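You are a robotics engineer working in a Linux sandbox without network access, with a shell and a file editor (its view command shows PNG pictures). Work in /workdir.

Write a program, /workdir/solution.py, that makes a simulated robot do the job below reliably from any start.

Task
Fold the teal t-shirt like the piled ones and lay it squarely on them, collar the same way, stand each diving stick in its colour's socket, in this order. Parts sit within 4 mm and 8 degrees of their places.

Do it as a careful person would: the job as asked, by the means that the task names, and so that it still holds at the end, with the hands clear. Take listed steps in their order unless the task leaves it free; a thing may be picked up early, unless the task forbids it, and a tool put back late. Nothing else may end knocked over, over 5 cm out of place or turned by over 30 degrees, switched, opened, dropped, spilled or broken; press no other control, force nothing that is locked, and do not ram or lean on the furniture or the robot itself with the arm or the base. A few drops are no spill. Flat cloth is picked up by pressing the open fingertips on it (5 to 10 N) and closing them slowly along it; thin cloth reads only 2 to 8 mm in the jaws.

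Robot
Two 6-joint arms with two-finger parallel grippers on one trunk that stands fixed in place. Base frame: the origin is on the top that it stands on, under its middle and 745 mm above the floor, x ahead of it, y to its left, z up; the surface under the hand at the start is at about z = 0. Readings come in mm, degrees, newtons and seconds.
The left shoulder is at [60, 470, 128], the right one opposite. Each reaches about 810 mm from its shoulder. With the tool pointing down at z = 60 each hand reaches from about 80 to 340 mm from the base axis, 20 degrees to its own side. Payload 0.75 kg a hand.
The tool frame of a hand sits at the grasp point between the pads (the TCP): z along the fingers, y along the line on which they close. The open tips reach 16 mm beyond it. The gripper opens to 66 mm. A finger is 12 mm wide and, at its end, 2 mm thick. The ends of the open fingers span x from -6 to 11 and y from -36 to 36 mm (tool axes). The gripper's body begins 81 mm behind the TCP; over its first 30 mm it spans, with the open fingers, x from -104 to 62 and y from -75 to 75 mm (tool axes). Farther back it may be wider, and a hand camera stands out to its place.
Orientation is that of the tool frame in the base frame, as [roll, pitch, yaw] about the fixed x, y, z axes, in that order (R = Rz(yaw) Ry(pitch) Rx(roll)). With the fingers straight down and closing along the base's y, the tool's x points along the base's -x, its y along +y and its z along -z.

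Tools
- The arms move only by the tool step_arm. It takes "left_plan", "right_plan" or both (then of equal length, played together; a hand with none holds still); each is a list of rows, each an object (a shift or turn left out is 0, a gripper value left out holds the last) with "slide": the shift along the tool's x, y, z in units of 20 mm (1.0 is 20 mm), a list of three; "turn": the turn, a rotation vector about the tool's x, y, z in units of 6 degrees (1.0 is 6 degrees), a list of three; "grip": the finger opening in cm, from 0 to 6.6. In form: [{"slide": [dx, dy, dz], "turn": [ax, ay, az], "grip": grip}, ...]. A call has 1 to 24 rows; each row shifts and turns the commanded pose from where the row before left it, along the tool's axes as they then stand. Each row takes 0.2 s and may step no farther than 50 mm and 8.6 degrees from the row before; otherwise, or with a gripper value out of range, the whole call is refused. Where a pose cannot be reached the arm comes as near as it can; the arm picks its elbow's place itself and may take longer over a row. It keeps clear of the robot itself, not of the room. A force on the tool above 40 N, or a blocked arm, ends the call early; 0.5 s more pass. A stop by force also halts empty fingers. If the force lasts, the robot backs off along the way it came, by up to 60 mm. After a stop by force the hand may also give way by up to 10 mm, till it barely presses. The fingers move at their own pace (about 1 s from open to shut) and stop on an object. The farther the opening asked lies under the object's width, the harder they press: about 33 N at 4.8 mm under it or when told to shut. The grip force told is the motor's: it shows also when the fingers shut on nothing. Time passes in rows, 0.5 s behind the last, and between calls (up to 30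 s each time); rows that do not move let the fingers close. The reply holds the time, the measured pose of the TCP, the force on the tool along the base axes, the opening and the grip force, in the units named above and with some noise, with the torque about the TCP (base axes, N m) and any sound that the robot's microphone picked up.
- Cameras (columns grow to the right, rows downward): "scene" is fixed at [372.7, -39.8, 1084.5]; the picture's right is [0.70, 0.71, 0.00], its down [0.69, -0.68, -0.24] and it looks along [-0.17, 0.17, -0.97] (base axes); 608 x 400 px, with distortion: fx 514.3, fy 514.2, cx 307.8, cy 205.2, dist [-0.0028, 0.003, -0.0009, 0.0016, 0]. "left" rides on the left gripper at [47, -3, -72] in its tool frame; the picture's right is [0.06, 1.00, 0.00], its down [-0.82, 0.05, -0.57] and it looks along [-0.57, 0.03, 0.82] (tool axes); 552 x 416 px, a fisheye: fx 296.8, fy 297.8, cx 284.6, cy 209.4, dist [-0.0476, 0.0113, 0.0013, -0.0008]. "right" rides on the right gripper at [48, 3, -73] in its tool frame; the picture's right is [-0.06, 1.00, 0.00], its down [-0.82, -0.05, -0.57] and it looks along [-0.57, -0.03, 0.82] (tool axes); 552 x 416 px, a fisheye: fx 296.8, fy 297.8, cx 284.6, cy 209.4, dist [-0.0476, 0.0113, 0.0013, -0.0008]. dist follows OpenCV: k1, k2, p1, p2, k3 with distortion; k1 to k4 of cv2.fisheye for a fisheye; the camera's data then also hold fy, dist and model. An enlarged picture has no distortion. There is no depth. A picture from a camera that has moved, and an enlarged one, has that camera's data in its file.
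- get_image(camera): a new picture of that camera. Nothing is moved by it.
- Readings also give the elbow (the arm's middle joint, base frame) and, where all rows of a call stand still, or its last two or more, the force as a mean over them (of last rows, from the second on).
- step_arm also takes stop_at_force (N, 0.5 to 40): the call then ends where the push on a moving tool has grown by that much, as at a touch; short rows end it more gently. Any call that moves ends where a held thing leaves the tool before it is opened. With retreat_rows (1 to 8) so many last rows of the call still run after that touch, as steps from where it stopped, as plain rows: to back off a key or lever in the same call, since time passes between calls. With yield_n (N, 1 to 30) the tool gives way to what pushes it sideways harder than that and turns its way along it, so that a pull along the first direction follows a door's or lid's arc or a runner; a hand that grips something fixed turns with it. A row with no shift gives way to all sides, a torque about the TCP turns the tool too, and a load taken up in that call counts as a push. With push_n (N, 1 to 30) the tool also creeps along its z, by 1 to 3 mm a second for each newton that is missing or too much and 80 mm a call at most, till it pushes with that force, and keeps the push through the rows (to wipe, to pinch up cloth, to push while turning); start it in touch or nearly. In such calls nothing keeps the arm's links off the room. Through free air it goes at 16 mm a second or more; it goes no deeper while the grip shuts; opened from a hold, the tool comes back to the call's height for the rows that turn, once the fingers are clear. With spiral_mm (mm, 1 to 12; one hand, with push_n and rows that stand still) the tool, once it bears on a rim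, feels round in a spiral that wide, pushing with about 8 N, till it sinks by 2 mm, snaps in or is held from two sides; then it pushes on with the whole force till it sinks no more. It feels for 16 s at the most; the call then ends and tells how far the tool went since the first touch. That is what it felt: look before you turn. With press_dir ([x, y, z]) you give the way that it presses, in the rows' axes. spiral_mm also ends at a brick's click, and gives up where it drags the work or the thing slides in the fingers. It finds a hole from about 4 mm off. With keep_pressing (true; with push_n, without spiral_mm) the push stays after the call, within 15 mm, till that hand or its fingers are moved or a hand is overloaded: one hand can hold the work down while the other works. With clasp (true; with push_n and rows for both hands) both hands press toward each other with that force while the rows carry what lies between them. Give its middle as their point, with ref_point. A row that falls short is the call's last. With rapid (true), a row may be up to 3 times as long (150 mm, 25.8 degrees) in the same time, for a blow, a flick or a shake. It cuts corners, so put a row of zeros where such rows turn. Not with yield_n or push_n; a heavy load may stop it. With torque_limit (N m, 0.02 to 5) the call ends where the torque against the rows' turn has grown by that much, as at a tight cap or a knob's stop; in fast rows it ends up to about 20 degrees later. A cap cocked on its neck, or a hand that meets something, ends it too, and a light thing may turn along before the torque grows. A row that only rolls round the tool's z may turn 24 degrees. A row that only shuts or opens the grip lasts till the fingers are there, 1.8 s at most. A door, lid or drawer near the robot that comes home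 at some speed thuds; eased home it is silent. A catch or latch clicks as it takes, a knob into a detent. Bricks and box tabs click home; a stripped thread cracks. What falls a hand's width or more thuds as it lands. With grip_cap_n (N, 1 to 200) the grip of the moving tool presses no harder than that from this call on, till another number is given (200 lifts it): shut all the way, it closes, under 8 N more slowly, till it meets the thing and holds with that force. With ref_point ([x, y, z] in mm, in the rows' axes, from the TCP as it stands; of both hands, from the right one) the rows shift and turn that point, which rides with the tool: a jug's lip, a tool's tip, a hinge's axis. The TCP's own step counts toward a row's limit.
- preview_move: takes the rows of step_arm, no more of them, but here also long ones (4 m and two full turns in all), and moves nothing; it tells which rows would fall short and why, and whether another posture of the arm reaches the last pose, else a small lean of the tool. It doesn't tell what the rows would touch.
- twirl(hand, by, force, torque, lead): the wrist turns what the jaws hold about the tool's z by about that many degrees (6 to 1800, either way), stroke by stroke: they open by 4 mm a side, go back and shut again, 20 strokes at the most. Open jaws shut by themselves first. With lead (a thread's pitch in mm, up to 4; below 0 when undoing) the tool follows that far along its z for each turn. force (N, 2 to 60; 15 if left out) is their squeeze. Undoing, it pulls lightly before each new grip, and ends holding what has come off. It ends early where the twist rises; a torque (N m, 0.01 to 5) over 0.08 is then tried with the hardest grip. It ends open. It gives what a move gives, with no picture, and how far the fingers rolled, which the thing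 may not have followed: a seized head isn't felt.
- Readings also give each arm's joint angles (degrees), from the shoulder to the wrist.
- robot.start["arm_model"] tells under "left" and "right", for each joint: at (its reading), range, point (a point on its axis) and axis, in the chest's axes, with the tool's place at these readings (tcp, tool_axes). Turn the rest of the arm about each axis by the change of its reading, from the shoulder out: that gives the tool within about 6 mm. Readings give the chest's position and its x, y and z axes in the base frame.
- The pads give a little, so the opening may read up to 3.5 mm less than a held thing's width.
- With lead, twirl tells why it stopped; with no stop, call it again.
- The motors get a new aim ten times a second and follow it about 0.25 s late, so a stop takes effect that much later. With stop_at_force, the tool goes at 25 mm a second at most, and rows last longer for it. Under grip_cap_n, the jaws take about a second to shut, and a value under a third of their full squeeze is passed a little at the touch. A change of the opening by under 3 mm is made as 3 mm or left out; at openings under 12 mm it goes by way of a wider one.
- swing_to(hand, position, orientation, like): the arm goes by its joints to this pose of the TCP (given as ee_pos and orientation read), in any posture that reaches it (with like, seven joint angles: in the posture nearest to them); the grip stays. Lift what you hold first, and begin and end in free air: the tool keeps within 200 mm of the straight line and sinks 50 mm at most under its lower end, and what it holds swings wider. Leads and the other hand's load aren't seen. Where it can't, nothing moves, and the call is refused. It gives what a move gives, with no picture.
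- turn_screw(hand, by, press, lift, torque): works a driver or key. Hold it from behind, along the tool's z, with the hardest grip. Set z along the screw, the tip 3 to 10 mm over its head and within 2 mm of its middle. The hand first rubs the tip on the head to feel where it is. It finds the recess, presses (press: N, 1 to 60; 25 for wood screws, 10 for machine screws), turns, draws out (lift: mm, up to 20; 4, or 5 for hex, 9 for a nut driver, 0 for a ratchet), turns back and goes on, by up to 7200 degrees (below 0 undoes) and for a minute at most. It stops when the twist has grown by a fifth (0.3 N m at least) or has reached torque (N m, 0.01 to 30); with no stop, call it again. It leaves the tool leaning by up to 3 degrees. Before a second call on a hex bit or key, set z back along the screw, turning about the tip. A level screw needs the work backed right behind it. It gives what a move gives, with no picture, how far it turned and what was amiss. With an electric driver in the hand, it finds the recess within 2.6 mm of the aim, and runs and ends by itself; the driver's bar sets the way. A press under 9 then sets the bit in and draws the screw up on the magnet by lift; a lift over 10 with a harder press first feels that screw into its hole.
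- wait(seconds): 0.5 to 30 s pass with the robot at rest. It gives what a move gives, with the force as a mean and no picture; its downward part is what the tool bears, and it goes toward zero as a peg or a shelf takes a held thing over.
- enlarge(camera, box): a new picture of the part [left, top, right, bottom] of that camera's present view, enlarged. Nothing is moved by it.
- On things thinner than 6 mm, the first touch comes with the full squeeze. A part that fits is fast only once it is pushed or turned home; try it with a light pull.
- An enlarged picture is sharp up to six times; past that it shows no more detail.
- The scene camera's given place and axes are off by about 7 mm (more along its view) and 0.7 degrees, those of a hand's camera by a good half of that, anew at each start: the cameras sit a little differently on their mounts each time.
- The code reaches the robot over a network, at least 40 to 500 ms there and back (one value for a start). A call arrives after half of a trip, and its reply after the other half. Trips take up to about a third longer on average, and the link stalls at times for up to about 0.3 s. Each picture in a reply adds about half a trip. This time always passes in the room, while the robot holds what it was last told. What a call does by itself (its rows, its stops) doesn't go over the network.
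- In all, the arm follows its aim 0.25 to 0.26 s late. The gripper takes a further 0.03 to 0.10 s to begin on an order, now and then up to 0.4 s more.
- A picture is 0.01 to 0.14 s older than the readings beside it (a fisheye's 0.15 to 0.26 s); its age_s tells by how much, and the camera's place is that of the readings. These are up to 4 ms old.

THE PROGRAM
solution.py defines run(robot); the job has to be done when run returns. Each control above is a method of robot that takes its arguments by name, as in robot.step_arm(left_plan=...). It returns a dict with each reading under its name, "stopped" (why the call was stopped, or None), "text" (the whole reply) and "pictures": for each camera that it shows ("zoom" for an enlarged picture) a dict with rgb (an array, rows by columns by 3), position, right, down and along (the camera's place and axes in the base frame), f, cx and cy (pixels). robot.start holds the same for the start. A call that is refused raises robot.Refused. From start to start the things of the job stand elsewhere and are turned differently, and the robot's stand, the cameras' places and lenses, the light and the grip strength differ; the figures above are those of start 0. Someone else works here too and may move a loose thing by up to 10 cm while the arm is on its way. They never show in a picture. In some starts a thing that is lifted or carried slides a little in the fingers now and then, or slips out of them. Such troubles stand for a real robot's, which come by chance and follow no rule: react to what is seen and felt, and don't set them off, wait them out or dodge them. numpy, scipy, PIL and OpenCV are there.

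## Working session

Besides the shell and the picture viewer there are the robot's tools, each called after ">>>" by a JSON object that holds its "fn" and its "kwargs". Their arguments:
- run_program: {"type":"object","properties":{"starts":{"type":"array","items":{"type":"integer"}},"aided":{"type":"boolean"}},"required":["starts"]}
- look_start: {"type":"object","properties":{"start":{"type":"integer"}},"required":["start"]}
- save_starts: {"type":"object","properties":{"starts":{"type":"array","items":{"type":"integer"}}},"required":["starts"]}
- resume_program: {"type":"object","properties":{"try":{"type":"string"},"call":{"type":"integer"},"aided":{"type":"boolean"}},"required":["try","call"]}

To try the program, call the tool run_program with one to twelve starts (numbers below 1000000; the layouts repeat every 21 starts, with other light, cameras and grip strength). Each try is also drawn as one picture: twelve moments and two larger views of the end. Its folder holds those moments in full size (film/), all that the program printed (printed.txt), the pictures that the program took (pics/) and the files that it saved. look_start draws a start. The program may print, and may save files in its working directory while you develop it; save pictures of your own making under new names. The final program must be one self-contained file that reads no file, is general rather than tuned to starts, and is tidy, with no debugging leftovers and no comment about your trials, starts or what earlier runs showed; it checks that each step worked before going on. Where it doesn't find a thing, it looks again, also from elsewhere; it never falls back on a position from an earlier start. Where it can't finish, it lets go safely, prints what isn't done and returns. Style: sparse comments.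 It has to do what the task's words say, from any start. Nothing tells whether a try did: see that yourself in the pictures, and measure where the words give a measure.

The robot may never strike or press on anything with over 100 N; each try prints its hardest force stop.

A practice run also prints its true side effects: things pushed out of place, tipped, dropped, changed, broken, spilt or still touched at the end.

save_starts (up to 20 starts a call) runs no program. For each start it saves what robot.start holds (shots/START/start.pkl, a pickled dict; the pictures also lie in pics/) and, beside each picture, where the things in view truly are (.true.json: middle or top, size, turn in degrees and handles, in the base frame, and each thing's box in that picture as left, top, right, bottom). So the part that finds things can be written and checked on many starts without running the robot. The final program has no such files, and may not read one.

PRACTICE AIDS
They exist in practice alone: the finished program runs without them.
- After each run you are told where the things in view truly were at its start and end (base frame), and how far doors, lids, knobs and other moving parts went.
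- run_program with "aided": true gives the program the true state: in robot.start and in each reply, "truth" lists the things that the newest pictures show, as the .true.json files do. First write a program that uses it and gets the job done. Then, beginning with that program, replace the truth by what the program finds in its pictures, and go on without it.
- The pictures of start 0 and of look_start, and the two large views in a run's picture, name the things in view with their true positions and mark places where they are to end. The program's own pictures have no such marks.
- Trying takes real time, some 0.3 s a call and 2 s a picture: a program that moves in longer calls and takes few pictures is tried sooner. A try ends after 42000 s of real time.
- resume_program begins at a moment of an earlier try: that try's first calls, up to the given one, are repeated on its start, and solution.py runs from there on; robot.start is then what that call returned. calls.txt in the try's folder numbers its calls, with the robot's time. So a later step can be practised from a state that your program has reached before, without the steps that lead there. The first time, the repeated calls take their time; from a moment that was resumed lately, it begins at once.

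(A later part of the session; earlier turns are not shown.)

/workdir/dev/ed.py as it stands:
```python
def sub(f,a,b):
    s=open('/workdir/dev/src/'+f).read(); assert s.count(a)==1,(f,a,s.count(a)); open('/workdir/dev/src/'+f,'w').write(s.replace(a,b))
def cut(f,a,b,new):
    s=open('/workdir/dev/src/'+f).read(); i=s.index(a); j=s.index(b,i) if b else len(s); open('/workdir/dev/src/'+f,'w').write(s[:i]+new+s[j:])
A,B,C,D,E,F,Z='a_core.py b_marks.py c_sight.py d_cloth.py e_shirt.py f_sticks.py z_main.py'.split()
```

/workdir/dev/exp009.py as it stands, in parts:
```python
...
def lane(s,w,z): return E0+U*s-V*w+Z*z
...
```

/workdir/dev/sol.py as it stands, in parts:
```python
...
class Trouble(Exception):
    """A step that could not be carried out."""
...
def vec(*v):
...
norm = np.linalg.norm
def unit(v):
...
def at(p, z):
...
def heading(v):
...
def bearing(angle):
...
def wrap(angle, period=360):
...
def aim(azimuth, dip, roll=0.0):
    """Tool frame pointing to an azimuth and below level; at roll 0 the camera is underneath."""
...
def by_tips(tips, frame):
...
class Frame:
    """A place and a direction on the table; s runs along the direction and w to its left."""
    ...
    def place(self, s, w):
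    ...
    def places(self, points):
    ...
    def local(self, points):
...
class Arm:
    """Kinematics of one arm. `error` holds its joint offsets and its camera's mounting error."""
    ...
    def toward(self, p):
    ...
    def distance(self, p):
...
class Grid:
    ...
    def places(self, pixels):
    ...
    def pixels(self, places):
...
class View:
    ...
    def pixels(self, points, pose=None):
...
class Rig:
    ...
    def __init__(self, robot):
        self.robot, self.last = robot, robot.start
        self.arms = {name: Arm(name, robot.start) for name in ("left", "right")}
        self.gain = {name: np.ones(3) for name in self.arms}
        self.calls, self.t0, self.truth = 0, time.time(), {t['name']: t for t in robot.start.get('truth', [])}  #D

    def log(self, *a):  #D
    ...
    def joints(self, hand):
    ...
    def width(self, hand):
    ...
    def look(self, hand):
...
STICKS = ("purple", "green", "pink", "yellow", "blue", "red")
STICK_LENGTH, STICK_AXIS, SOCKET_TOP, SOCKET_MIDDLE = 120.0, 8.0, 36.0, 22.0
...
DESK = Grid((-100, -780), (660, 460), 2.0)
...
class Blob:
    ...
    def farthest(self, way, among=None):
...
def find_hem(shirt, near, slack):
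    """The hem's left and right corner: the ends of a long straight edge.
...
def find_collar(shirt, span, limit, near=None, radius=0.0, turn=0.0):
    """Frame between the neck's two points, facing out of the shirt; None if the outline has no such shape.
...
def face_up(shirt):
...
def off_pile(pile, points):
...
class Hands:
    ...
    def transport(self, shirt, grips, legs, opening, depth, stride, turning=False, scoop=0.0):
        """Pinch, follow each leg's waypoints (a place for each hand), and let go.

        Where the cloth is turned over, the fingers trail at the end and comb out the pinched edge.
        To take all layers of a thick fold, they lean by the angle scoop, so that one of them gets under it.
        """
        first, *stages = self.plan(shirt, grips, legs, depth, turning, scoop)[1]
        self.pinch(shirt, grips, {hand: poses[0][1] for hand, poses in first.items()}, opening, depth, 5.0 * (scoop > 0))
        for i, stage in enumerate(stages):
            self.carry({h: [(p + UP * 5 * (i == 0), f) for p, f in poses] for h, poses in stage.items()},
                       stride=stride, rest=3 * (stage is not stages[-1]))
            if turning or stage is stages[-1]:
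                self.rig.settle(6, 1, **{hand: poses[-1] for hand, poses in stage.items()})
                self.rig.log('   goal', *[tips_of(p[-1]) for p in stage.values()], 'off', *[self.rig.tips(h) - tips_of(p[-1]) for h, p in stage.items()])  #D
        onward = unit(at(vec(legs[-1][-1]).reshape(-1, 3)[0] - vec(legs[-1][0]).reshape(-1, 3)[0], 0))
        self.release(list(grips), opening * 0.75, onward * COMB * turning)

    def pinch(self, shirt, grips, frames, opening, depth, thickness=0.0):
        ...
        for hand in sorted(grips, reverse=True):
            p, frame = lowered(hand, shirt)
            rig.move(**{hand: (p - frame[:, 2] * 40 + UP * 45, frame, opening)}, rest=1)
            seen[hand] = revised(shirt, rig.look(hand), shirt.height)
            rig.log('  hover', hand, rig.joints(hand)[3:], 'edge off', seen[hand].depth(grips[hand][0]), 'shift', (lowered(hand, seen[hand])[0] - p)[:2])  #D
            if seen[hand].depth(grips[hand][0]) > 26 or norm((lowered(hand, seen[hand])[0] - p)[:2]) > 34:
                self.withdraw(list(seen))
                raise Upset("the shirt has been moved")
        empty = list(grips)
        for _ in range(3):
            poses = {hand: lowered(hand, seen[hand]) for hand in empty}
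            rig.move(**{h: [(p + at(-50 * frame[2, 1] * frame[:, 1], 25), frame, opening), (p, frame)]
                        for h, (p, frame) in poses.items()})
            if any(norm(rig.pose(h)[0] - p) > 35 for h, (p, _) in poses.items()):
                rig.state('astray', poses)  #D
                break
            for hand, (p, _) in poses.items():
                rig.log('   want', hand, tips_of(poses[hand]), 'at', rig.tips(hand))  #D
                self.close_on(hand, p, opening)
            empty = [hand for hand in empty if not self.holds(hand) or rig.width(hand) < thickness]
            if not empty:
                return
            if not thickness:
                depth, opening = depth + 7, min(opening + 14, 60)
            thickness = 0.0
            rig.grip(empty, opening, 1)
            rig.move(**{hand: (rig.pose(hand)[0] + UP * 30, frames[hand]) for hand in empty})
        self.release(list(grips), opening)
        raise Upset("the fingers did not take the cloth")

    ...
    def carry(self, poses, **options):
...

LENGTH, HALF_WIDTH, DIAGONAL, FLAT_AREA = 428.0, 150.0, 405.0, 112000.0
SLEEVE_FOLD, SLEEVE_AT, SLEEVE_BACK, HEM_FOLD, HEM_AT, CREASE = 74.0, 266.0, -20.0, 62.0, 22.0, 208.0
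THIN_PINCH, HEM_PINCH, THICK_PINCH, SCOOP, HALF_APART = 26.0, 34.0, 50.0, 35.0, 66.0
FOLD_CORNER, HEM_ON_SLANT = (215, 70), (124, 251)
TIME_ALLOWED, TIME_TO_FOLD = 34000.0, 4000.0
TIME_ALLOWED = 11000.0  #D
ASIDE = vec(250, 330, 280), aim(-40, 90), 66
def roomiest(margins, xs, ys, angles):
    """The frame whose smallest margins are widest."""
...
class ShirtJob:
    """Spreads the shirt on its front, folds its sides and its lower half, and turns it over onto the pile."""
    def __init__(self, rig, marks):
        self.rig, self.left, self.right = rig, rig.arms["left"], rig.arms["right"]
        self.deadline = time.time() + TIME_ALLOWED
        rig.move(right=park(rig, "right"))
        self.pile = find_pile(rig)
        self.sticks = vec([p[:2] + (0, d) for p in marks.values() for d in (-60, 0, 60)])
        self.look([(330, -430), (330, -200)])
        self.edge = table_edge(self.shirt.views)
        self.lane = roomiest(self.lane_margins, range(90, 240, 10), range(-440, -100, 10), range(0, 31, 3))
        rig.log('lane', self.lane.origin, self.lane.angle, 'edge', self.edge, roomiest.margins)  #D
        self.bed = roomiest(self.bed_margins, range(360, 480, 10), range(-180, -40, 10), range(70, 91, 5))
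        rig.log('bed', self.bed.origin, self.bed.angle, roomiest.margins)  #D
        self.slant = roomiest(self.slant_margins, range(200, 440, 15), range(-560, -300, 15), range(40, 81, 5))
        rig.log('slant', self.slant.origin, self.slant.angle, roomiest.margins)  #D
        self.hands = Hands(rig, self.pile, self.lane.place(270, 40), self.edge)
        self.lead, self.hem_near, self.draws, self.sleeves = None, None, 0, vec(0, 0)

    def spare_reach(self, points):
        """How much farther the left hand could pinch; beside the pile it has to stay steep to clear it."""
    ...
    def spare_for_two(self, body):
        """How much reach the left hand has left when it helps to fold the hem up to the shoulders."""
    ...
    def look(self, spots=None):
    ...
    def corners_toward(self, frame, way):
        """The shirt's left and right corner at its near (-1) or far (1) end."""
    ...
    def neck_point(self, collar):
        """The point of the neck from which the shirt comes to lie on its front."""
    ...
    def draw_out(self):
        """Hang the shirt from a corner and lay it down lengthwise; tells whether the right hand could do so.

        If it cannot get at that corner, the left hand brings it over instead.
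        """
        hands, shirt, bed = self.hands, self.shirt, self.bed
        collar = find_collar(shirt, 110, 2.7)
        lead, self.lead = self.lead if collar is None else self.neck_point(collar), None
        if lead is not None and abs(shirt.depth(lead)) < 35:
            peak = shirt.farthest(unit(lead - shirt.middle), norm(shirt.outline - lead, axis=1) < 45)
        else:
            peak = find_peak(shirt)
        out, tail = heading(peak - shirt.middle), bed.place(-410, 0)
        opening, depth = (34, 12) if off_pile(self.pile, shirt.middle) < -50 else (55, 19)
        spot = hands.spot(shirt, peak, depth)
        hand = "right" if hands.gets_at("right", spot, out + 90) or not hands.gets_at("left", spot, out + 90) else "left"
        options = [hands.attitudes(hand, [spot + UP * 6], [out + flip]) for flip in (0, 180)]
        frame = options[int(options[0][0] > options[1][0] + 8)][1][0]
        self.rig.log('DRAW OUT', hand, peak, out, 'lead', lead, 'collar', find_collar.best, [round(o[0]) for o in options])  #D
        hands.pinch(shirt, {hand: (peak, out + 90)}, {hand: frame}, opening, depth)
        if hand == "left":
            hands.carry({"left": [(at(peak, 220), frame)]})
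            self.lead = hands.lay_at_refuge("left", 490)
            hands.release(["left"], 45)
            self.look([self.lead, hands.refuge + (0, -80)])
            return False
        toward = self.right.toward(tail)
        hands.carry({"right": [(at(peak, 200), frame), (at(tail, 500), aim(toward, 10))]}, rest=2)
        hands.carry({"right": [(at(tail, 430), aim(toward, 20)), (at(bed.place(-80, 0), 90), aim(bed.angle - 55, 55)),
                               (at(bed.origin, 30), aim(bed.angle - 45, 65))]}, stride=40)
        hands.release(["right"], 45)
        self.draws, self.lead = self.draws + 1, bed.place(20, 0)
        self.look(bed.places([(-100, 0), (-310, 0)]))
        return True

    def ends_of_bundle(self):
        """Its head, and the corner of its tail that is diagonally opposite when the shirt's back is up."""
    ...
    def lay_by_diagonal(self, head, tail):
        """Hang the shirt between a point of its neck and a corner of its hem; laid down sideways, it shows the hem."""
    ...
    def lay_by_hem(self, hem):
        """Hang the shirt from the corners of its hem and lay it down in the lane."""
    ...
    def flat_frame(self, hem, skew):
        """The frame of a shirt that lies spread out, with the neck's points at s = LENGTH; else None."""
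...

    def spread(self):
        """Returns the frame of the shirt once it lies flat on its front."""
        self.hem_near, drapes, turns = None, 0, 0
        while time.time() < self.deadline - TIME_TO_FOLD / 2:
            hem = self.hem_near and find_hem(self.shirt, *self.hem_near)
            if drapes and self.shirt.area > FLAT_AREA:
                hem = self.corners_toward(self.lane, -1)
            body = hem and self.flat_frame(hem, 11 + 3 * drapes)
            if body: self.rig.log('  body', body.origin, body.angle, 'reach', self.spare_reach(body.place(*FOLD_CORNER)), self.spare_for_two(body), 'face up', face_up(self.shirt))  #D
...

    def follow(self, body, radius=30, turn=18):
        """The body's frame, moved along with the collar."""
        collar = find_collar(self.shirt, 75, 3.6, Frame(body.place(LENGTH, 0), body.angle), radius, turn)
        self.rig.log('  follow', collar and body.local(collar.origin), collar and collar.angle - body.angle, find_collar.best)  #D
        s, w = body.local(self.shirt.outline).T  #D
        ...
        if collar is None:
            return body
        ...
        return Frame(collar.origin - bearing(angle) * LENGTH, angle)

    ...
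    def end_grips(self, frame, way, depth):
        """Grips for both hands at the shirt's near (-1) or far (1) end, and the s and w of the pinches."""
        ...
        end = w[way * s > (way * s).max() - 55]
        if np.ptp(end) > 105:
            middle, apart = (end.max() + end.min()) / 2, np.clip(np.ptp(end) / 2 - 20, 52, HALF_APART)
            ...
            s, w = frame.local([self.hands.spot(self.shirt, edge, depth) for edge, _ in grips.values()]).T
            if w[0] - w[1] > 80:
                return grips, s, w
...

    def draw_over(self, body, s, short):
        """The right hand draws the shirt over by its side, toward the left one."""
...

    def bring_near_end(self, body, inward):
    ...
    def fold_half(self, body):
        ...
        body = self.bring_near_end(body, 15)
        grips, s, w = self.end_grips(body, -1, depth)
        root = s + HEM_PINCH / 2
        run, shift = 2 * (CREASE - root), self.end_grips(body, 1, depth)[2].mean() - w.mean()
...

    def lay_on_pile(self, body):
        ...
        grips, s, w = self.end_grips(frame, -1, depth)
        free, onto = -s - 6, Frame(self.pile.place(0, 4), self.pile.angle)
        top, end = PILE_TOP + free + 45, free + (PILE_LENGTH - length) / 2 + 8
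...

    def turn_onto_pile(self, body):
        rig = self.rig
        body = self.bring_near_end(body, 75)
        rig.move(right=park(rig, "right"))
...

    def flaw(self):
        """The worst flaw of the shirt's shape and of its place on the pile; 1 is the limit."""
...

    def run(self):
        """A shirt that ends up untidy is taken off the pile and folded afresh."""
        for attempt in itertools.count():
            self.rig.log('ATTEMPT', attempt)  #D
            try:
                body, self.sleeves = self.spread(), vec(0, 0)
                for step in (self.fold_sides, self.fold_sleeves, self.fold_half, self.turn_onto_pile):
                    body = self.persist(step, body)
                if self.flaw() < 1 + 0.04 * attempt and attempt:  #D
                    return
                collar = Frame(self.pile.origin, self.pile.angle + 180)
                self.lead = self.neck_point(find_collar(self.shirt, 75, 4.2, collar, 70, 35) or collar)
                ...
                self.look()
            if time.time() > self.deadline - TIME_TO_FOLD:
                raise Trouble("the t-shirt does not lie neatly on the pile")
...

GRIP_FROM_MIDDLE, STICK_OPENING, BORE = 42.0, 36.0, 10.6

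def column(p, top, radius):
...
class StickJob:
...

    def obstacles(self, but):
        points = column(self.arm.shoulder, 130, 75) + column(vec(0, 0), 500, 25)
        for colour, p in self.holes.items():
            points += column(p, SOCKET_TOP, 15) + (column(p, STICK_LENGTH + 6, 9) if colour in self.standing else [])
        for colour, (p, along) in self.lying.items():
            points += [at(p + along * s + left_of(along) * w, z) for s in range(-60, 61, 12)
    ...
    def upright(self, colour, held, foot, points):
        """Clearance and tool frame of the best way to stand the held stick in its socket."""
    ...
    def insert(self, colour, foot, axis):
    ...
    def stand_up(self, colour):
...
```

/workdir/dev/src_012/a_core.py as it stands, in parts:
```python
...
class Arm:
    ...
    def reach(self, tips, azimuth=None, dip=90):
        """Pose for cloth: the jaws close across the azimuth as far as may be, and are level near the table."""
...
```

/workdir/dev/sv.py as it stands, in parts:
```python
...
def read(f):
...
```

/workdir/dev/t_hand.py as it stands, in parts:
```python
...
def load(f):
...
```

```bash
cd /workdir/dev; cat fake3.py; cat t_tr.py
```

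```text
"""fake3.py K.. : dry run of the whole job with a staged polygon for the cloth"""
import sys,os,inspect; sys.path.insert(0,'/workdir/dev')
import sol; from sol import *
from fake2 import Fake
def go(k):
    d=f'/tmp/fake_start{k}'; os.system(f'rm -rf {d}'); os.makedirs(d); os.chdir(d); f=Fake(k); f.start['truth']=[]
    t=f.T['teal t-shirt']; c=vec(t['centre'][:2]); F=Frame(c,heading(vec(t['neck'][:2])-c))
    f.poly=F.places([(135,0),(60,80),(-60,100),(-120,60),(-120,-30),(-60,-80),(70,-70)]); f.cloth=lambda s:s.poly; f.folds=0
    sym=lambda h:h+[(s,-w) for s,w in h[::-1]]; neck=[(401,60),(410,49),(402,35),(395,20),(393,0.1)]
    def release(self,hands,opening,*a):
        st={x.function:x.frame for x in inspect.stack()}; job=st['run'].f_locals['shirt']
        if 'draw_out' in st: f.done=False; f.folds=0
        if 'draw_out' in st and hands==['left']: f.poly=Frame(job.rig.tips('left'),job.left.toward(job.rig.tips('left'))+180).places([(15,0),(-90,60),(-200,100),(-260,60),(-260,-30),(-200,-80),(-80,-50)])
        elif 'draw_out' in st: f.poly=job.bed.places([(15,0),(-200,65),(-410,75),(-440,-10),(-280,-55),(-275,-105),(-45,-50)])
        elif "lay_by_diagonal" in st: f.poly=job.slant.places([(-22,0),(425,0),(440,170),(360,220),(330,160),(95,259)])
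        elif "fetch" in st: L=st["fetch"].f_locals; i=np.argmin(norm(f.poly-L["hem"][0],axis=1)); f.poly[i]=L["to"]+L["outward"]*12; f.poly[0]=f.poly[i]+unit(f.poly[0]-f.poly[i])*min(298,norm(f.poly[0]-f.poly[i]))
        elif 'lay_by_hem' in st: f.poly=Frame(job.lane.place(18,0),job.lane.angle).places(sym([(-18,150),(230,150),(221,192),(320,230),(357,150)]+neck))
        elif 'fold_in' in st:
            f.folds+=1; hem=f.folds>=2; sl=f.folds>=4
            if f.folds%2==0: f.poly=Frame(job.lane.place(18,0),job.lane.angle).places(sym([(-18,72 if hem else 150)]+([(387,88)] if sl else [(230,150),(221,192),(320,230),(357,150)])+neck))
        elif 'draw_over' in st: f.poly=f.poly+job.lane.axes[1]*35*((abs(job.lane.local(f.poly)[:,:1]-st['draw_over'].f_locals['s'])<150)|('fold_half' not in st))
        elif 'fold_half' in st: f.poly=Frame(job.lane.place(18,0),job.lane.angle).places(sym([(180,88),(387,88)]+neck))
        elif 'lay_on_pile' in st: f.poly=job.pile.places([(414-s,w) for s,w in sym([(188,92),(387,88)]+neck)]); f.done=True; f.sun=job.pile.place(150,0)
        old(self,hands,opening,*a)
    Hands.release=release; sol.face_up=lambda s:getattr(f,'done',False); StickJob.still_there=lambda *a:True
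    gi=f.get_image; f.get_image=lambda camera:{'pictures':gi(camera)['pictures']}
    if 'sticks' not in sys.argv: StickJob.run=lambda s:None
    else: ShirtJob.run=lambda s:None; f.cloth=None; ShirtJob.look=lambda s,x=None:type('B',(),{'views':[]})
    sol.run(f); print(k,'end',f.c['t'],getattr(f,'done',0),flush=True)
old=Hands.release
if __name__=='__main__':
    for k in [int(a) for a in sys.argv[1:] if a.isdigit()]: go(k)
import sys,glob,re,ast; sys.path.insert(0,'/workdir/dev')
from sol import *
def L_(s): return [ast.literal_eval(x) for x in re.findall(r'\[-?[\d.]+(?:, -?[\d.]+)+\]',s)]
for run in sys.argv[1:]:
  for d in sorted(glob.glob(f'/workdir/runs/{run}_start*')):
    L=open(d+'/log.txt').read().splitlines(); cur=None; var=''
    for l in L:
        m=re.search(r'\] pile (\[.*?\]) (\S+) (\S+)',l)
        if m: pile=Frame(ast.literal_eval(m[1]),float(m[2]))
        if '] ATTEMPT' in l: var=' '.join(re.findall(r': (-?\d+)',l)); first=True
        if '] TRANSFER' in l and first: cur={'size':l.split('size')[1].split()[:2],'w':[]}; first=False
        if cur is None: continue
        if ']   grips' in l: cur['g']=L_(l); cur['c']=np.argmin(cur['g'][-1])
        if '] carried' in l: cur['w'].append(re.findall(r' w([\d.]+)',l))
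        if '] UPSET' in l: cur=None
        if '] RESULT' in l: cur['res']=L_(l)[:2]
        if 'TRUE' in l and 'res' in cur:
            t=ast.literal_eval(l[l.index('{'):l.index('}')+1]); w=ast.literal_eval(l[l.index('}')+2:]); P=Frame(w['centre'],pile.angle)
            c=P.local(vec(t['own_corners'])).round().astype(int)
            print(d[14:].replace('_start','/'),var,'| table',*cur['size'],'| w',np.round(cur['g'][1]).astype(int).tolist(),cur['c'],cur['w'][0],'| res',np.round(cur['res'][0]).astype(int).tolist(),np.round(cur['res'][1]).astype(int).tolist(),'hem',c[:2].tolist(),[int(q[2]) for q in t['own_corners'][:2]],'neck',P.local(t['neck']).round().astype(int).tolist()); cur=None
```

```bash
cd /workdir/runs; for d in 024_start*; do s=${d#024_start}; echo "== $s"; grep -E "\] (  sides|HALF|TRANSFER|UPSET|  body|FOLD|NEARER)" $d/log.txt | sed -E 's/^\[[^]]*\] +//' | awk '/^sides/{last=$0; next} /^FOLD/{n++; next} /^(HALF|NEARER|UPSET)/{ if(n>0){print n" folds " last; n=0} } /^(TRANSFER|UPSET)/{print}' | cut -c1-175 | sed 's/, /,/g'; done
```

```text
== 211
4 folds sides [(66,-48),(74,-89),(81,-55),(84,-56),(80,-61),(77,-61),(70,-60),(68,-57),(76,-54)] s 4.7 436.3
TRANSFER size 218.5 169.4 angle -8.0
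4 folds sides [(76,-39),(78,-59),(78,-66),(79,-71),(75,-85),(76,-89),(120,-86),(119,-80),(76,-63)] s -6.8 419.6
TRANSFER size 209.8 224.1 angle 3.1
== 212
4 folds sides [(59,-66),(59,-78),(60,-76),(75,-87),(79,-86),(82,-85),(85,-86),(84,-87),(85,-80)] s -1.0 432.9
TRANSFER size 213.7 217.9 angle -3.0
== 213
4 folds sides [(72,-42),(77,-45),(80,-50),(82,-55),(83,-57),(83,-62),(78,-67),(77,-71),(79,-67)] s -0.0 435.8
UPSET the shirt's end is not square
UPSET the shirt's end is not square
UPSET the shirt's end is not square
UPSET the folding came undone
UPSET the shirt slipped out of the fingers
4 folds sides [(51,-68),(55,-79),(59,-64),(65,-66),(67,-74),(69,-78),(81,-80),(87,-76),(97,-63)] s 7.1 435.1
TRANSFER size 213.5 180.2 angle -0.2
== 214
4 folds sides [(46,-91),(43,-95),(43,-97),(60,-97),(65,-97),(68,-95),(70,-90),(70,-85),(69,-78)] s 1.5 428.7
TRANSFER size 226.3 191.0 angle 1.7
4 folds sides [(70,-75),(74,-75),(76,-75),(76,-79),(77,-82),(77,-82),(97,-80),(101,-72),(73,-70)] s -8.3 428.1
TRANSFER size 210.3 188.6 angle 0.9
== 217
4 folds sides [(78,-52),(80,-49),(85,-60),(88,-65),(87,-70),(86,-73),(85,-78),(80,-83),(73,-79)] s 3.9 430.3
TRANSFER size 211.9 178.1 angle -5.1
== 219
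4 folds sides [(70,-70),(72,-71),(75,-74),(78,-77),(79,-78),(80,-77),(80,-75),(78,-71),(76,-70)] s -7.6 429.4
TRANSFER size 208.7 175.7 angle 2.9
== 220
4 folds sides [(53,-86),(63,-87),(68,-88),(70,-91),(69,-93),(67,-91),(74,-86),(71,-83),(65,-81)] s -8.6 426.9
TRANSFER size 245.1 217.1 angle -8.2
== 221
4 folds sides [(68,-65),(77,-60),(83,-58),(88,-69),(90,-73),(89,-73),(89,-70),(92,-67),(85,-63)] s -2.5 431.9
TRANSFER size 212.0 177.6 angle -0.1
4 folds sides [(59,-73),(66,-71),(72,-70),(73,-70),(75,-68),(71,-62),(68,-70),(65,-72),(59,-29)] s -13.2 418.1
TRANSFER size 210.4 166.0 angle -7.0
== 222
4 folds sides [(59,8),(70,-65),(81,-55),(84,-58),(85,-65),(91,-66),(92,-63),(91,-59),(86,-58)] s 13.7 429.1
TRANSFER size 206.9 219.5 angle -1.9
== 224
4 folds sides [(61,-63),(65,-64),(68,-69),(71,-74),(68,-77),(80,-78),(69,-77),(55,-72),(54,-67)] s -16.1 426.5
TRANSFER size 208.6 160.5 angle -3.9
== 227
4 folds sides [(76,-61),(81,-65),(83,-67),(85,-71),(85,-74),(84,-74),(78,-75),(76,-76),(68,-70)] s -12.1 431.8
TRANSFER size 216.8 189.4 angle 4.0
4 folds sides [(65,-80),(75,-78),(83,-80),(89,-83),(83,-85),(77,-83),(74,-73),(74,-66),(75,-68)] s -8.7 422.2
TRANSFER size 218.9 191.0 angle -2.3
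== 230
4 folds sides [(78,-80),(84,-78),(86,-72),(93,-68),(100,-64),(102,-55),(101,-51),(101,-47),(103,-43)] s -0.6 430.0
TRANSFER size 216.6 179.1 angle 3.1
UPSET the shirt slipped out of the fingers
```

```bash
cd /workdir/dev; cat > /tmp/e1.py <<'EOF'
import sys; sys.path.insert(0,'/workdir/dev')
from ed import *
# landing bias, lines
sub(E,"free, onto = -s - 6, Frame(self.pile.place(0, 4), self.pile.angle)","free, onto = -s - 6, Frame(self.pile.place(-3, 14), self.pile.angle - 3.7)")
sub(E,"= 74.0, 266.0, -20.0, 62.0, 22.0, 208.0","= 70.0, 266.0, -20.0, 62.0, 22.0, 208.0")
sub(E,"if np.ptp(end) > 105:","if np.ptp(end) > 90:")
sub(E,"if w[0] - w[1] > 80:","if w[0] - w[1] > 66:")
sub(E,"TIME_ALLOWED, TIME_TO_FOLD = 34000.0, 4000.0","TIME_ALLOWED, TIME_TO_FOLD = 33000.0, 4000.0")
sub(E,"TIME_ALLOWED = 11000.0  #D","TIME_ALLOWED = 9800.0  #D")
# turning over
sub(E,'''        """Hang the shirt from a corner and lay it down lengthwise; tells whether the right hand could do so.

        If it cannot get at that corner, the left hand brings it over instead.
        """''','''        """Hang the shirt from a corner and lay it down lengthwise; tells whether the right hand could do so.

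        If it cannot get at that corner, the left hand brings it over instead. The shirt comes down trailing on the
        camera's side of the hand: it turns over if it was pinched the other way round, or if the wrist rolls.
        """''')
sub(E,'''        frame = options[int(options[0][0] > options[1][0] + 8)][1][0]
        self.rig.log('DRAW OUT', hand, peak, out, 'lead', lead, 'collar', find_collar.best, [round(o[0]) for o in options])  #D
''','''        turn_over = lead is not None and face_up(shirt)
        flipped = options[1][0] - options[0][0] < (40 if turn_over else -8)
        frame = options[int(flipped)][1][0]
        self.rig.log('DRAW OUT', hand, peak, out, 'lead', lead, 'collar', find_collar.best, [round(o[0]) for o in options], 'over', turn_over, 'flipped', flipped)  #D
''')
sub(E,'''        toward = self.right.toward(tail)
        hands.carry({"right": [(at(peak, 200), frame), (at(tail, 500), aim(toward, 10))]}, rest=2)
        hands.carry({"right": [(at(tail, 430), aim(toward, 20)), (at(bed.place(-80, 0), 90), aim(bed.angle - 55, 55)),
                               (at(bed.origin, 30), aim(bed.angle - 45, 65))]}, stride=40)
''','''        toward, roll = self.right.toward(tail), 0
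        if lead is not None and flipped != turn_over:
            roll = np.copysign(155, self.rig.joints("right")[[3, 5]].sum())
        hands.carry({"right": [(at(peak, 200), frame), (at(tail, 500), aim(toward, 10, roll))]}, rest=2)
        hands.carry({"right": [(at(tail, 430), aim(toward, 20, roll)),
                               (at(bed.place(-80, 0), 90), aim(bed.angle - 55, 55, roll)),
                               (at(bed.origin, 30), aim(bed.angle - 45, 65, roll))]}, stride=40)
''')
cut(E,'''    def spread(self):''','''    def follow(self''','''    def folds_left(self):
        return (self.deadline - time.time()) / TIME_TO_FOLD

    def spread(self):
        """Returns the frame of the shirt once it lies flat on its front."""
        self.hem_near, drapes, choosy = None, 0, self.folds_left() > 3
        while self.folds_left() > 0:
            hem = self.hem_near and find_hem(self.shirt, *self.hem_near)
            if drapes and self.shirt.area > FLAT_AREA:
                hem = self.corners_toward(self.lane, -1)
            body = hem and self.flat_frame(hem, 11 + 3 * drapes)
            if body: self.rig.log('  body', body.origin, body.angle, 'reach', self.spare_reach(body.place(*FOLD_CORNER)), self.spare_for_two(body), 'face up', face_up(self.shirt))  #D
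            if body and (face_up(self.shirt) or choosy and self.shirt.area < SMOOTH_AREA):
                hem, choosy, self.lead = None, False, self.neck_point(Frame(body.place(LENGTH, 0), body.angle))
            elif body and self.spare_reach(body.place(*FOLD_CORNER))[0] > -75:
                return body
            elif drapes and not body:
                collar = find_collar(self.shirt, 110, 4.2)
                self.rig.log('  any collar', collar and (collar.origin, collar.angle), find_collar.best)  #D
                if collar is not None and (drapes > 1 or abs(wrap(collar.angle - self.lane.angle)) > 60):
                    hem, self.lead = None, self.neck_point(collar)
            elif hem and not drapes and face_up(self.shirt):
                hem, self.lead = None, self.shirt.farthest(bearing(self.slant.angle))
            self.hem_near = hem and (Frame(hem[1], heading(hem[0] - hem[1]) - 90), 130)
            try:
                if hem is None or drapes > 1:
                    self.hem_near, drapes = None, 0
                    if self.draw_out():
                        self.lay_by_diagonal(*self.ends_of_bundle())
                else:
                    drapes += 1
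                    self.lay_by_hem(hem)
            except Upset as upset:  #D
                self.rig.log('UPSET', upset)  #D
            except Upset:  #F
                self.look()
        raise Trouble("the t-shirt could not be spread out")

''')
sub(E,"LENGTH, HALF_WIDTH, DIAGONAL, FLAT_AREA = 428.0, 150.0, 405.0, 112000.0","LENGTH, HALF_WIDTH, DIAGONAL, FLAT_AREA, SMOOTH_AREA = 428.0, 150.0, 405.0, 112000.0, 122000.0")
# nearer
cut(E,'''    def draw_over(self''','''        grips, s, w = self.end_grips(body, -1, depth)
        root =''','''    def swung(self, body, near_end):
        """Where the right hand should draw the near end, so that the shirt swings toward the left hand."""
        collar, length = body.place(LENGTH, 0), norm(body.place(LENGTH, 0) - near_end)

        def trailing(end):
            return Frame(end.origin - unit(collar - end.origin) * (LENGTH - length), heading(collar - end.origin))

        def margins(end):
            moved, s = trailing(end), LENGTH - length
            drag, aside = norm(collar - end.origin) - length, abs(Frame(near_end, heading(collar - near_end)).local(end.origin)[1])
            return (self.spare_reach(moved.places([(s + 16, 60), (max(s, CREASE) + 20, 66)])),
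                    self.spare_for_two(moved)[1] + 10 + s, end.origin[0] - 70, self.right.distance(moved.place(s, -60)) - 165,
                    off_pile(self.pile, moved.places([(x, 90) for x in np.linspace(s, LENGTH, 12)])).min() + 10,
                    drag - 0.35 * aside, 45 - (drag + aside) / 5)

        return trailing(roomiest(margins, near_end[0] + np.arange(-120, 1, 5), near_end[1] + np.arange(-30, 141, 5), [0]))

    def draw_nearer(self, body):
        """Bring the folded shirt within the left hand's reach."""
        for allowed in (8, 18):
            _, s, w = self.end_grips(body, -1, 16)
            short = -min(self.spare_reach(body.place(s[0], w[0]))[0], self.spare_for_two(body)[1] + 6 + max(s[0] - 60, 0))
            if short < allowed:
                break
            edge = self.shirt.farthest(-body.axes[0], np.abs(body.local(self.shirt.outline)[:, 1] - w.mean()) < 4)
            length, moved = norm(body.place(LENGTH, 0) - edge), self.swung(body, edge)
            self.rig.log('NEARER', s, w, short, 'to', moved.origin, moved.angle, roomiest.margins)  #D
            way = [at(edge + body.axes[0] * 35, length / 6), at(moved.place(LENGTH - length * 0.92 + 30, 0), length / 4),
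                   at(moved.place(LENGTH - length + 30, 0), 18)]
            self.hands.transport(self.shirt, {"right": (edge, body.angle)}, [way], 36, 16, 25)
            self.look(moved.places([(95, 0), (325, 0)]))
            body = self.follow(moved, 60)
        return body

    def fold_half(self, body):
        body, depth = self.draw_nearer(body), HEM_PINCH / 2 - 2
''')
sub(E,"body = self.bring_near_end(body, 75)","body = self.draw_nearer(body)")
sub(E,'''                if self.flaw() < 1 + 0.04 * attempt and attempt:  #D
                if self.flaw() < 1 + 0.04 * attempt:  #F
''','''                if self.flaw() < 1.04 + 0.26 / max(self.folds_left(), 1) and attempt:  #D
                if self.flaw() < 1.04 + 0.26 / max(self.folds_left(), 1):  #F
''')
sub(E,'''        for attempt in itertools.count():
            self.rig.log('ATTEMPT', attempt)  #D
''','''        for attempt in itertools.count():  #D
            self.rig.log('ATTEMPT', attempt)  #D
        while True:  #F
''')
sub(E,"if time.time() > self.deadline - TIME_TO_FOLD:","if self.folds_left() < 0.7:")
# thick pinch
sub(D,"opening, depth, 5.0 * (scoop > 0))","opening, depth, 6.6 * (scoop > 0))")
sub(D,'''        empty = list(grips)
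        for _ in range(3):''','''        empty = list(grips)
        for share in (1, 0.9, 0):''')
sub(D,'''rig.width(hand) < thickness]
            if not empty:
                return
            if not thickness:
                depth, opening = depth + 7, min(opening + 14, 60)
            thickness = 0.0
''','''rig.width(hand) < thickness * share]
            if not empty:
                return
            if share < 1 or not thickness:
                depth, opening = depth + (4 if thickness else 7), min(opening + 14, 60)
''')
# sticks
sub(F,'''    def obstacles(self, but):
        points = column(self.arm.shoulder, 130, 75) + column(vec(0, 0), 500, 25)
        for colour, p in self.holes.items():
            points += column(p, SOCKET_TOP, 15) + (column(p, STICK_LENGTH + 6, 9) if colour in self.standing else [])
''','''    def obstacles(self, but, soon=()):
        points, standing = column(self.arm.shoulder, 130, 75) + column(vec(0, 0), 500, 25), self.standing.union(soon) - {but}
        for colour, p in self.holes.items():
            points += column(p, SOCKET_TOP, 15) + (column(p, STICK_LENGTH + 6, 9) if colour in standing else [])
''')
sub(F,'''    def run(self):
        for _ in range(3):
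            for colour in ("pink", "yellow", "green", "purple", "red", "blue"):
                if colour not in self.standing:
                    self.stand_up(colour)
''','''    def order(self):
        """The sticks yet to be stood; the sockets that are easiest to get at between other sticks come last."""
        p, frame = by_tips((5 - GRIP_FROM_MIDDLE, 0, 5), aim(0, 45))
        foot = frame.T @ (vec(STICK_LENGTH / 2, 0, STICK_AXIS) - p)
        todo, order = [c for c in STICKS if c not in self.standing], []
        while todo:
            scores = [self.upright(c, aim(0, 135), foot, self.obstacles(c, todo))[0] if c in self.holes else 0 for c in todo]
            self.rig.log('order', todo, vec(scores))  #D
            order.insert(0, todo.pop(np.argmax(scores)))
        return order

    def run(self):
        for _ in range(3):
            for colour in self.order():
                if time.time() < self.rig.started + TIME_LIMIT:
                    self.stand_up(colour)
''')
sub(F,"GRIP_FROM_MIDDLE, STICK_OPENING, BORE = 42.0, 36.0, 10.6","GRIP_FROM_MIDDLE, STICK_OPENING, BORE, TIME_LIMIT = 42.0, 36.0, 10.6, 41000.0")
sub(A,"self.robot, self.last = robot, robot.start\n","self.robot, self.last, self.started = robot, robot.start, time.time()\n")
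sub(E,"self.deadline = time.time() + TIME_ALLOWED","self.deadline = rig.started + TIME_ALLOWED")
EOF
python /tmp/e1.py && python build.py && grep -n "STICKS =" src/*.py
cat > t_sw.py <<'EOF'
import sys; sys.path.insert(0,'/workdir/dev')
from sol import *
import pickle
st=pickle.load(open(sorted(__import__('glob').glob('/workdir/shots/*/start.pkl'))[0],'rb'))
j=ShirtJob.__new__(ShirtJob); j.left,j.right=Arm('left',st),Arm('right',st)
for name,pc,pa,o,a,w in (('L2',(226,-55),-14,(163,-340),16,-4),('L9',(222,-32),-9,(171,-332),18.7,0),('L10',(251,-64),25,(179,-332),19.9,-16),('L12',(212,-79),18,(138,-324),13.6,10)):
    j.pile=Frame(vec(pc)-bearing(pa)*(229/2+3),pa); b=Frame(o,a)
    for s in (0,208):
        t=time.time(); m=j.swung(b,b.place(s,w))
        print(name,s,'was',j.spare_reach(b.places([(s+16,w+55),(228,66)])).round(),round(j.spare_for_two(b)[1]),'move',b.local(m.place(s,0)).round()-(s,w),round(m.angle-a),roomiest.margins,round(time.time()-t,1))
EOF
python t_sw.py
```

```text
src/b_marks.py:5:STICKS = ("purple", "green", "pink", "yellow", "blue", "red")
L2 0 was [-18. -40.] -25 move [-51. 113.] -13 [49, 21, 21, 14, -1, -5, 23, 10] 0.1
L2 208 was [-54. -40.] -25 move [-23.  84.] -18 [27, 30, 218, 249, 159, 8, 6, 21] 0.1
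L9 0 was [ -7. -25.] -5 move [-42. 109.] -13 [56, 33, 36, 26, 8, 6, 16, 12] 0.1
L9 208 was [-36. -25.] -5 move [-77.  53.] -10 [22, 27, 251, 208, 119, 15, 63, 18] 0.1
L10 0 was [-61. -24.] -2 move [-32.  86.] -9 [58, 13, 27, 54, -11, -5, 7, 20] 0.1
L10 208 was [-50. -24.] -2 move [-52.  61.] -9 [15, 20, 242, 240, 149, 9, 33, 21] 0.1
L12 0 was [-23. -25.] -14 move [-17.  56.] -8 [33, 8, 9, 36, -10, -12, 3, 30] 0.1
L12 208 was [-26. -25.] -14 move [-64.  31.] -8 [14, 19, 237, 198, 102, 8, 57, 26] 0.1
```

```bash
cd /workdir/dev; python - <<'EOF'
from ed import *
sub(E,"off_pile(self.pile, moved.places([(x, 90) for x in np.linspace(s, LENGTH, 12)])).min() + 10,","off_pile(self.pile, moved.places([(x, 84) for x in np.linspace(s, LENGTH, 20)])).min() * 2,")
sub(E,"self.right.distance(moved.place(s, -60)) - 165,","self.right.distance(moved.place(s + 16, -55)) - 160,")
EOF
python build.py; python t_sw.py
cat > /tmp/d.py <<'EOF'
import sys; sys.path.insert(0,'/workdir/dev')
exec(open('/workdir/dev/t_sw.py').read().split('for name')[0])
ims=[]
for name,pc,pa,o,a,w in (('L2',(226,-55),-14,(163,-340),16,-4),('L9',(222,-32),-9,(171,-332),18.7,0),('L10',(251,-64),25,(179,-332),19.9,-16),('L12',(212,-79),18,(138,-324),13.6,10)):
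    j.pile=Frame(vec(pc)-bearing(pa)*(229/2+3),pa); b=Frame(o,a); m=j.swung(b,b.place(0,w)); m2=j.swung(m,m.place(208,0))
    im=np.full((*DESK.shape,3),255,np.uint8); im[(j.spare_reach(DESK.xy.reshape(-1,2))<0).reshape(DESK.shape)]=(220,220,255)
    def poly(p,c): cv2.polylines(im,[DESK.pixels(p)],True,c,1)
    poly(j.pile.places([(0,94),(229,94),(229,-94),(0,-94)]),(0,0,0))
    for f,c,s in ((b,(255,0,0),0),(m,(0,150,0),0),(m2,(0,0,255),208)): poly(f.places([(s,78),(428,78),(428,-78),(s,-78)]),c)
    cv2.circle(im,tuple(int(x) for x in DESK.pixels(vec(60,-470))),80,(0,0,0),1)
    ims.append(im[30:360,120:440][::-1,::-1])
cv2.imwrite('/tmp/a.png',np.hstack(ims))
EOF
python /tmp/d.py
```

```text
L2 0 was [-18. -40.] -25 move [-43.  85.] -10 [24, 5, 11, 29, -4, -1, 20, 18] 0.1
L2 208 was [-54. -40.] -25 move [-18.  83.] -18 [25, 28, 215, 254, 184, 9, 1, 22] 0.1
L9 0 was [ -7. -25.] -5 move [-33.  90.] -11 [40, 22, 28, 41, 17, 12, 10, 19] 0.1
L9 208 was [-36. -25.] -5 move [-84.  49.] -9 [19, 24, 252, 203, 134, 20, 70, 18] 0.1
L10 0 was [-61. -24.] -2 move [-30.  64.] -6 [37, 2, 22, 64, 1, 5, 9, 26] 0.1
L10 208 was [-50. -24.] -2 move [-58.  58.] -9 [13, 18, 244, 235, 165, 15, 39, 20] 0.1
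L12 0 was [-23. -25.] -14 move [-13.  29.] -5 [8, -6, 4, 46, -9, 1, 5, 36] 0.1
L12 208 was [-26. -25.] -14 move [-70.  27.] -7 [11, 16, 238, 193, 117, 13, 64, 26] 0.1
```

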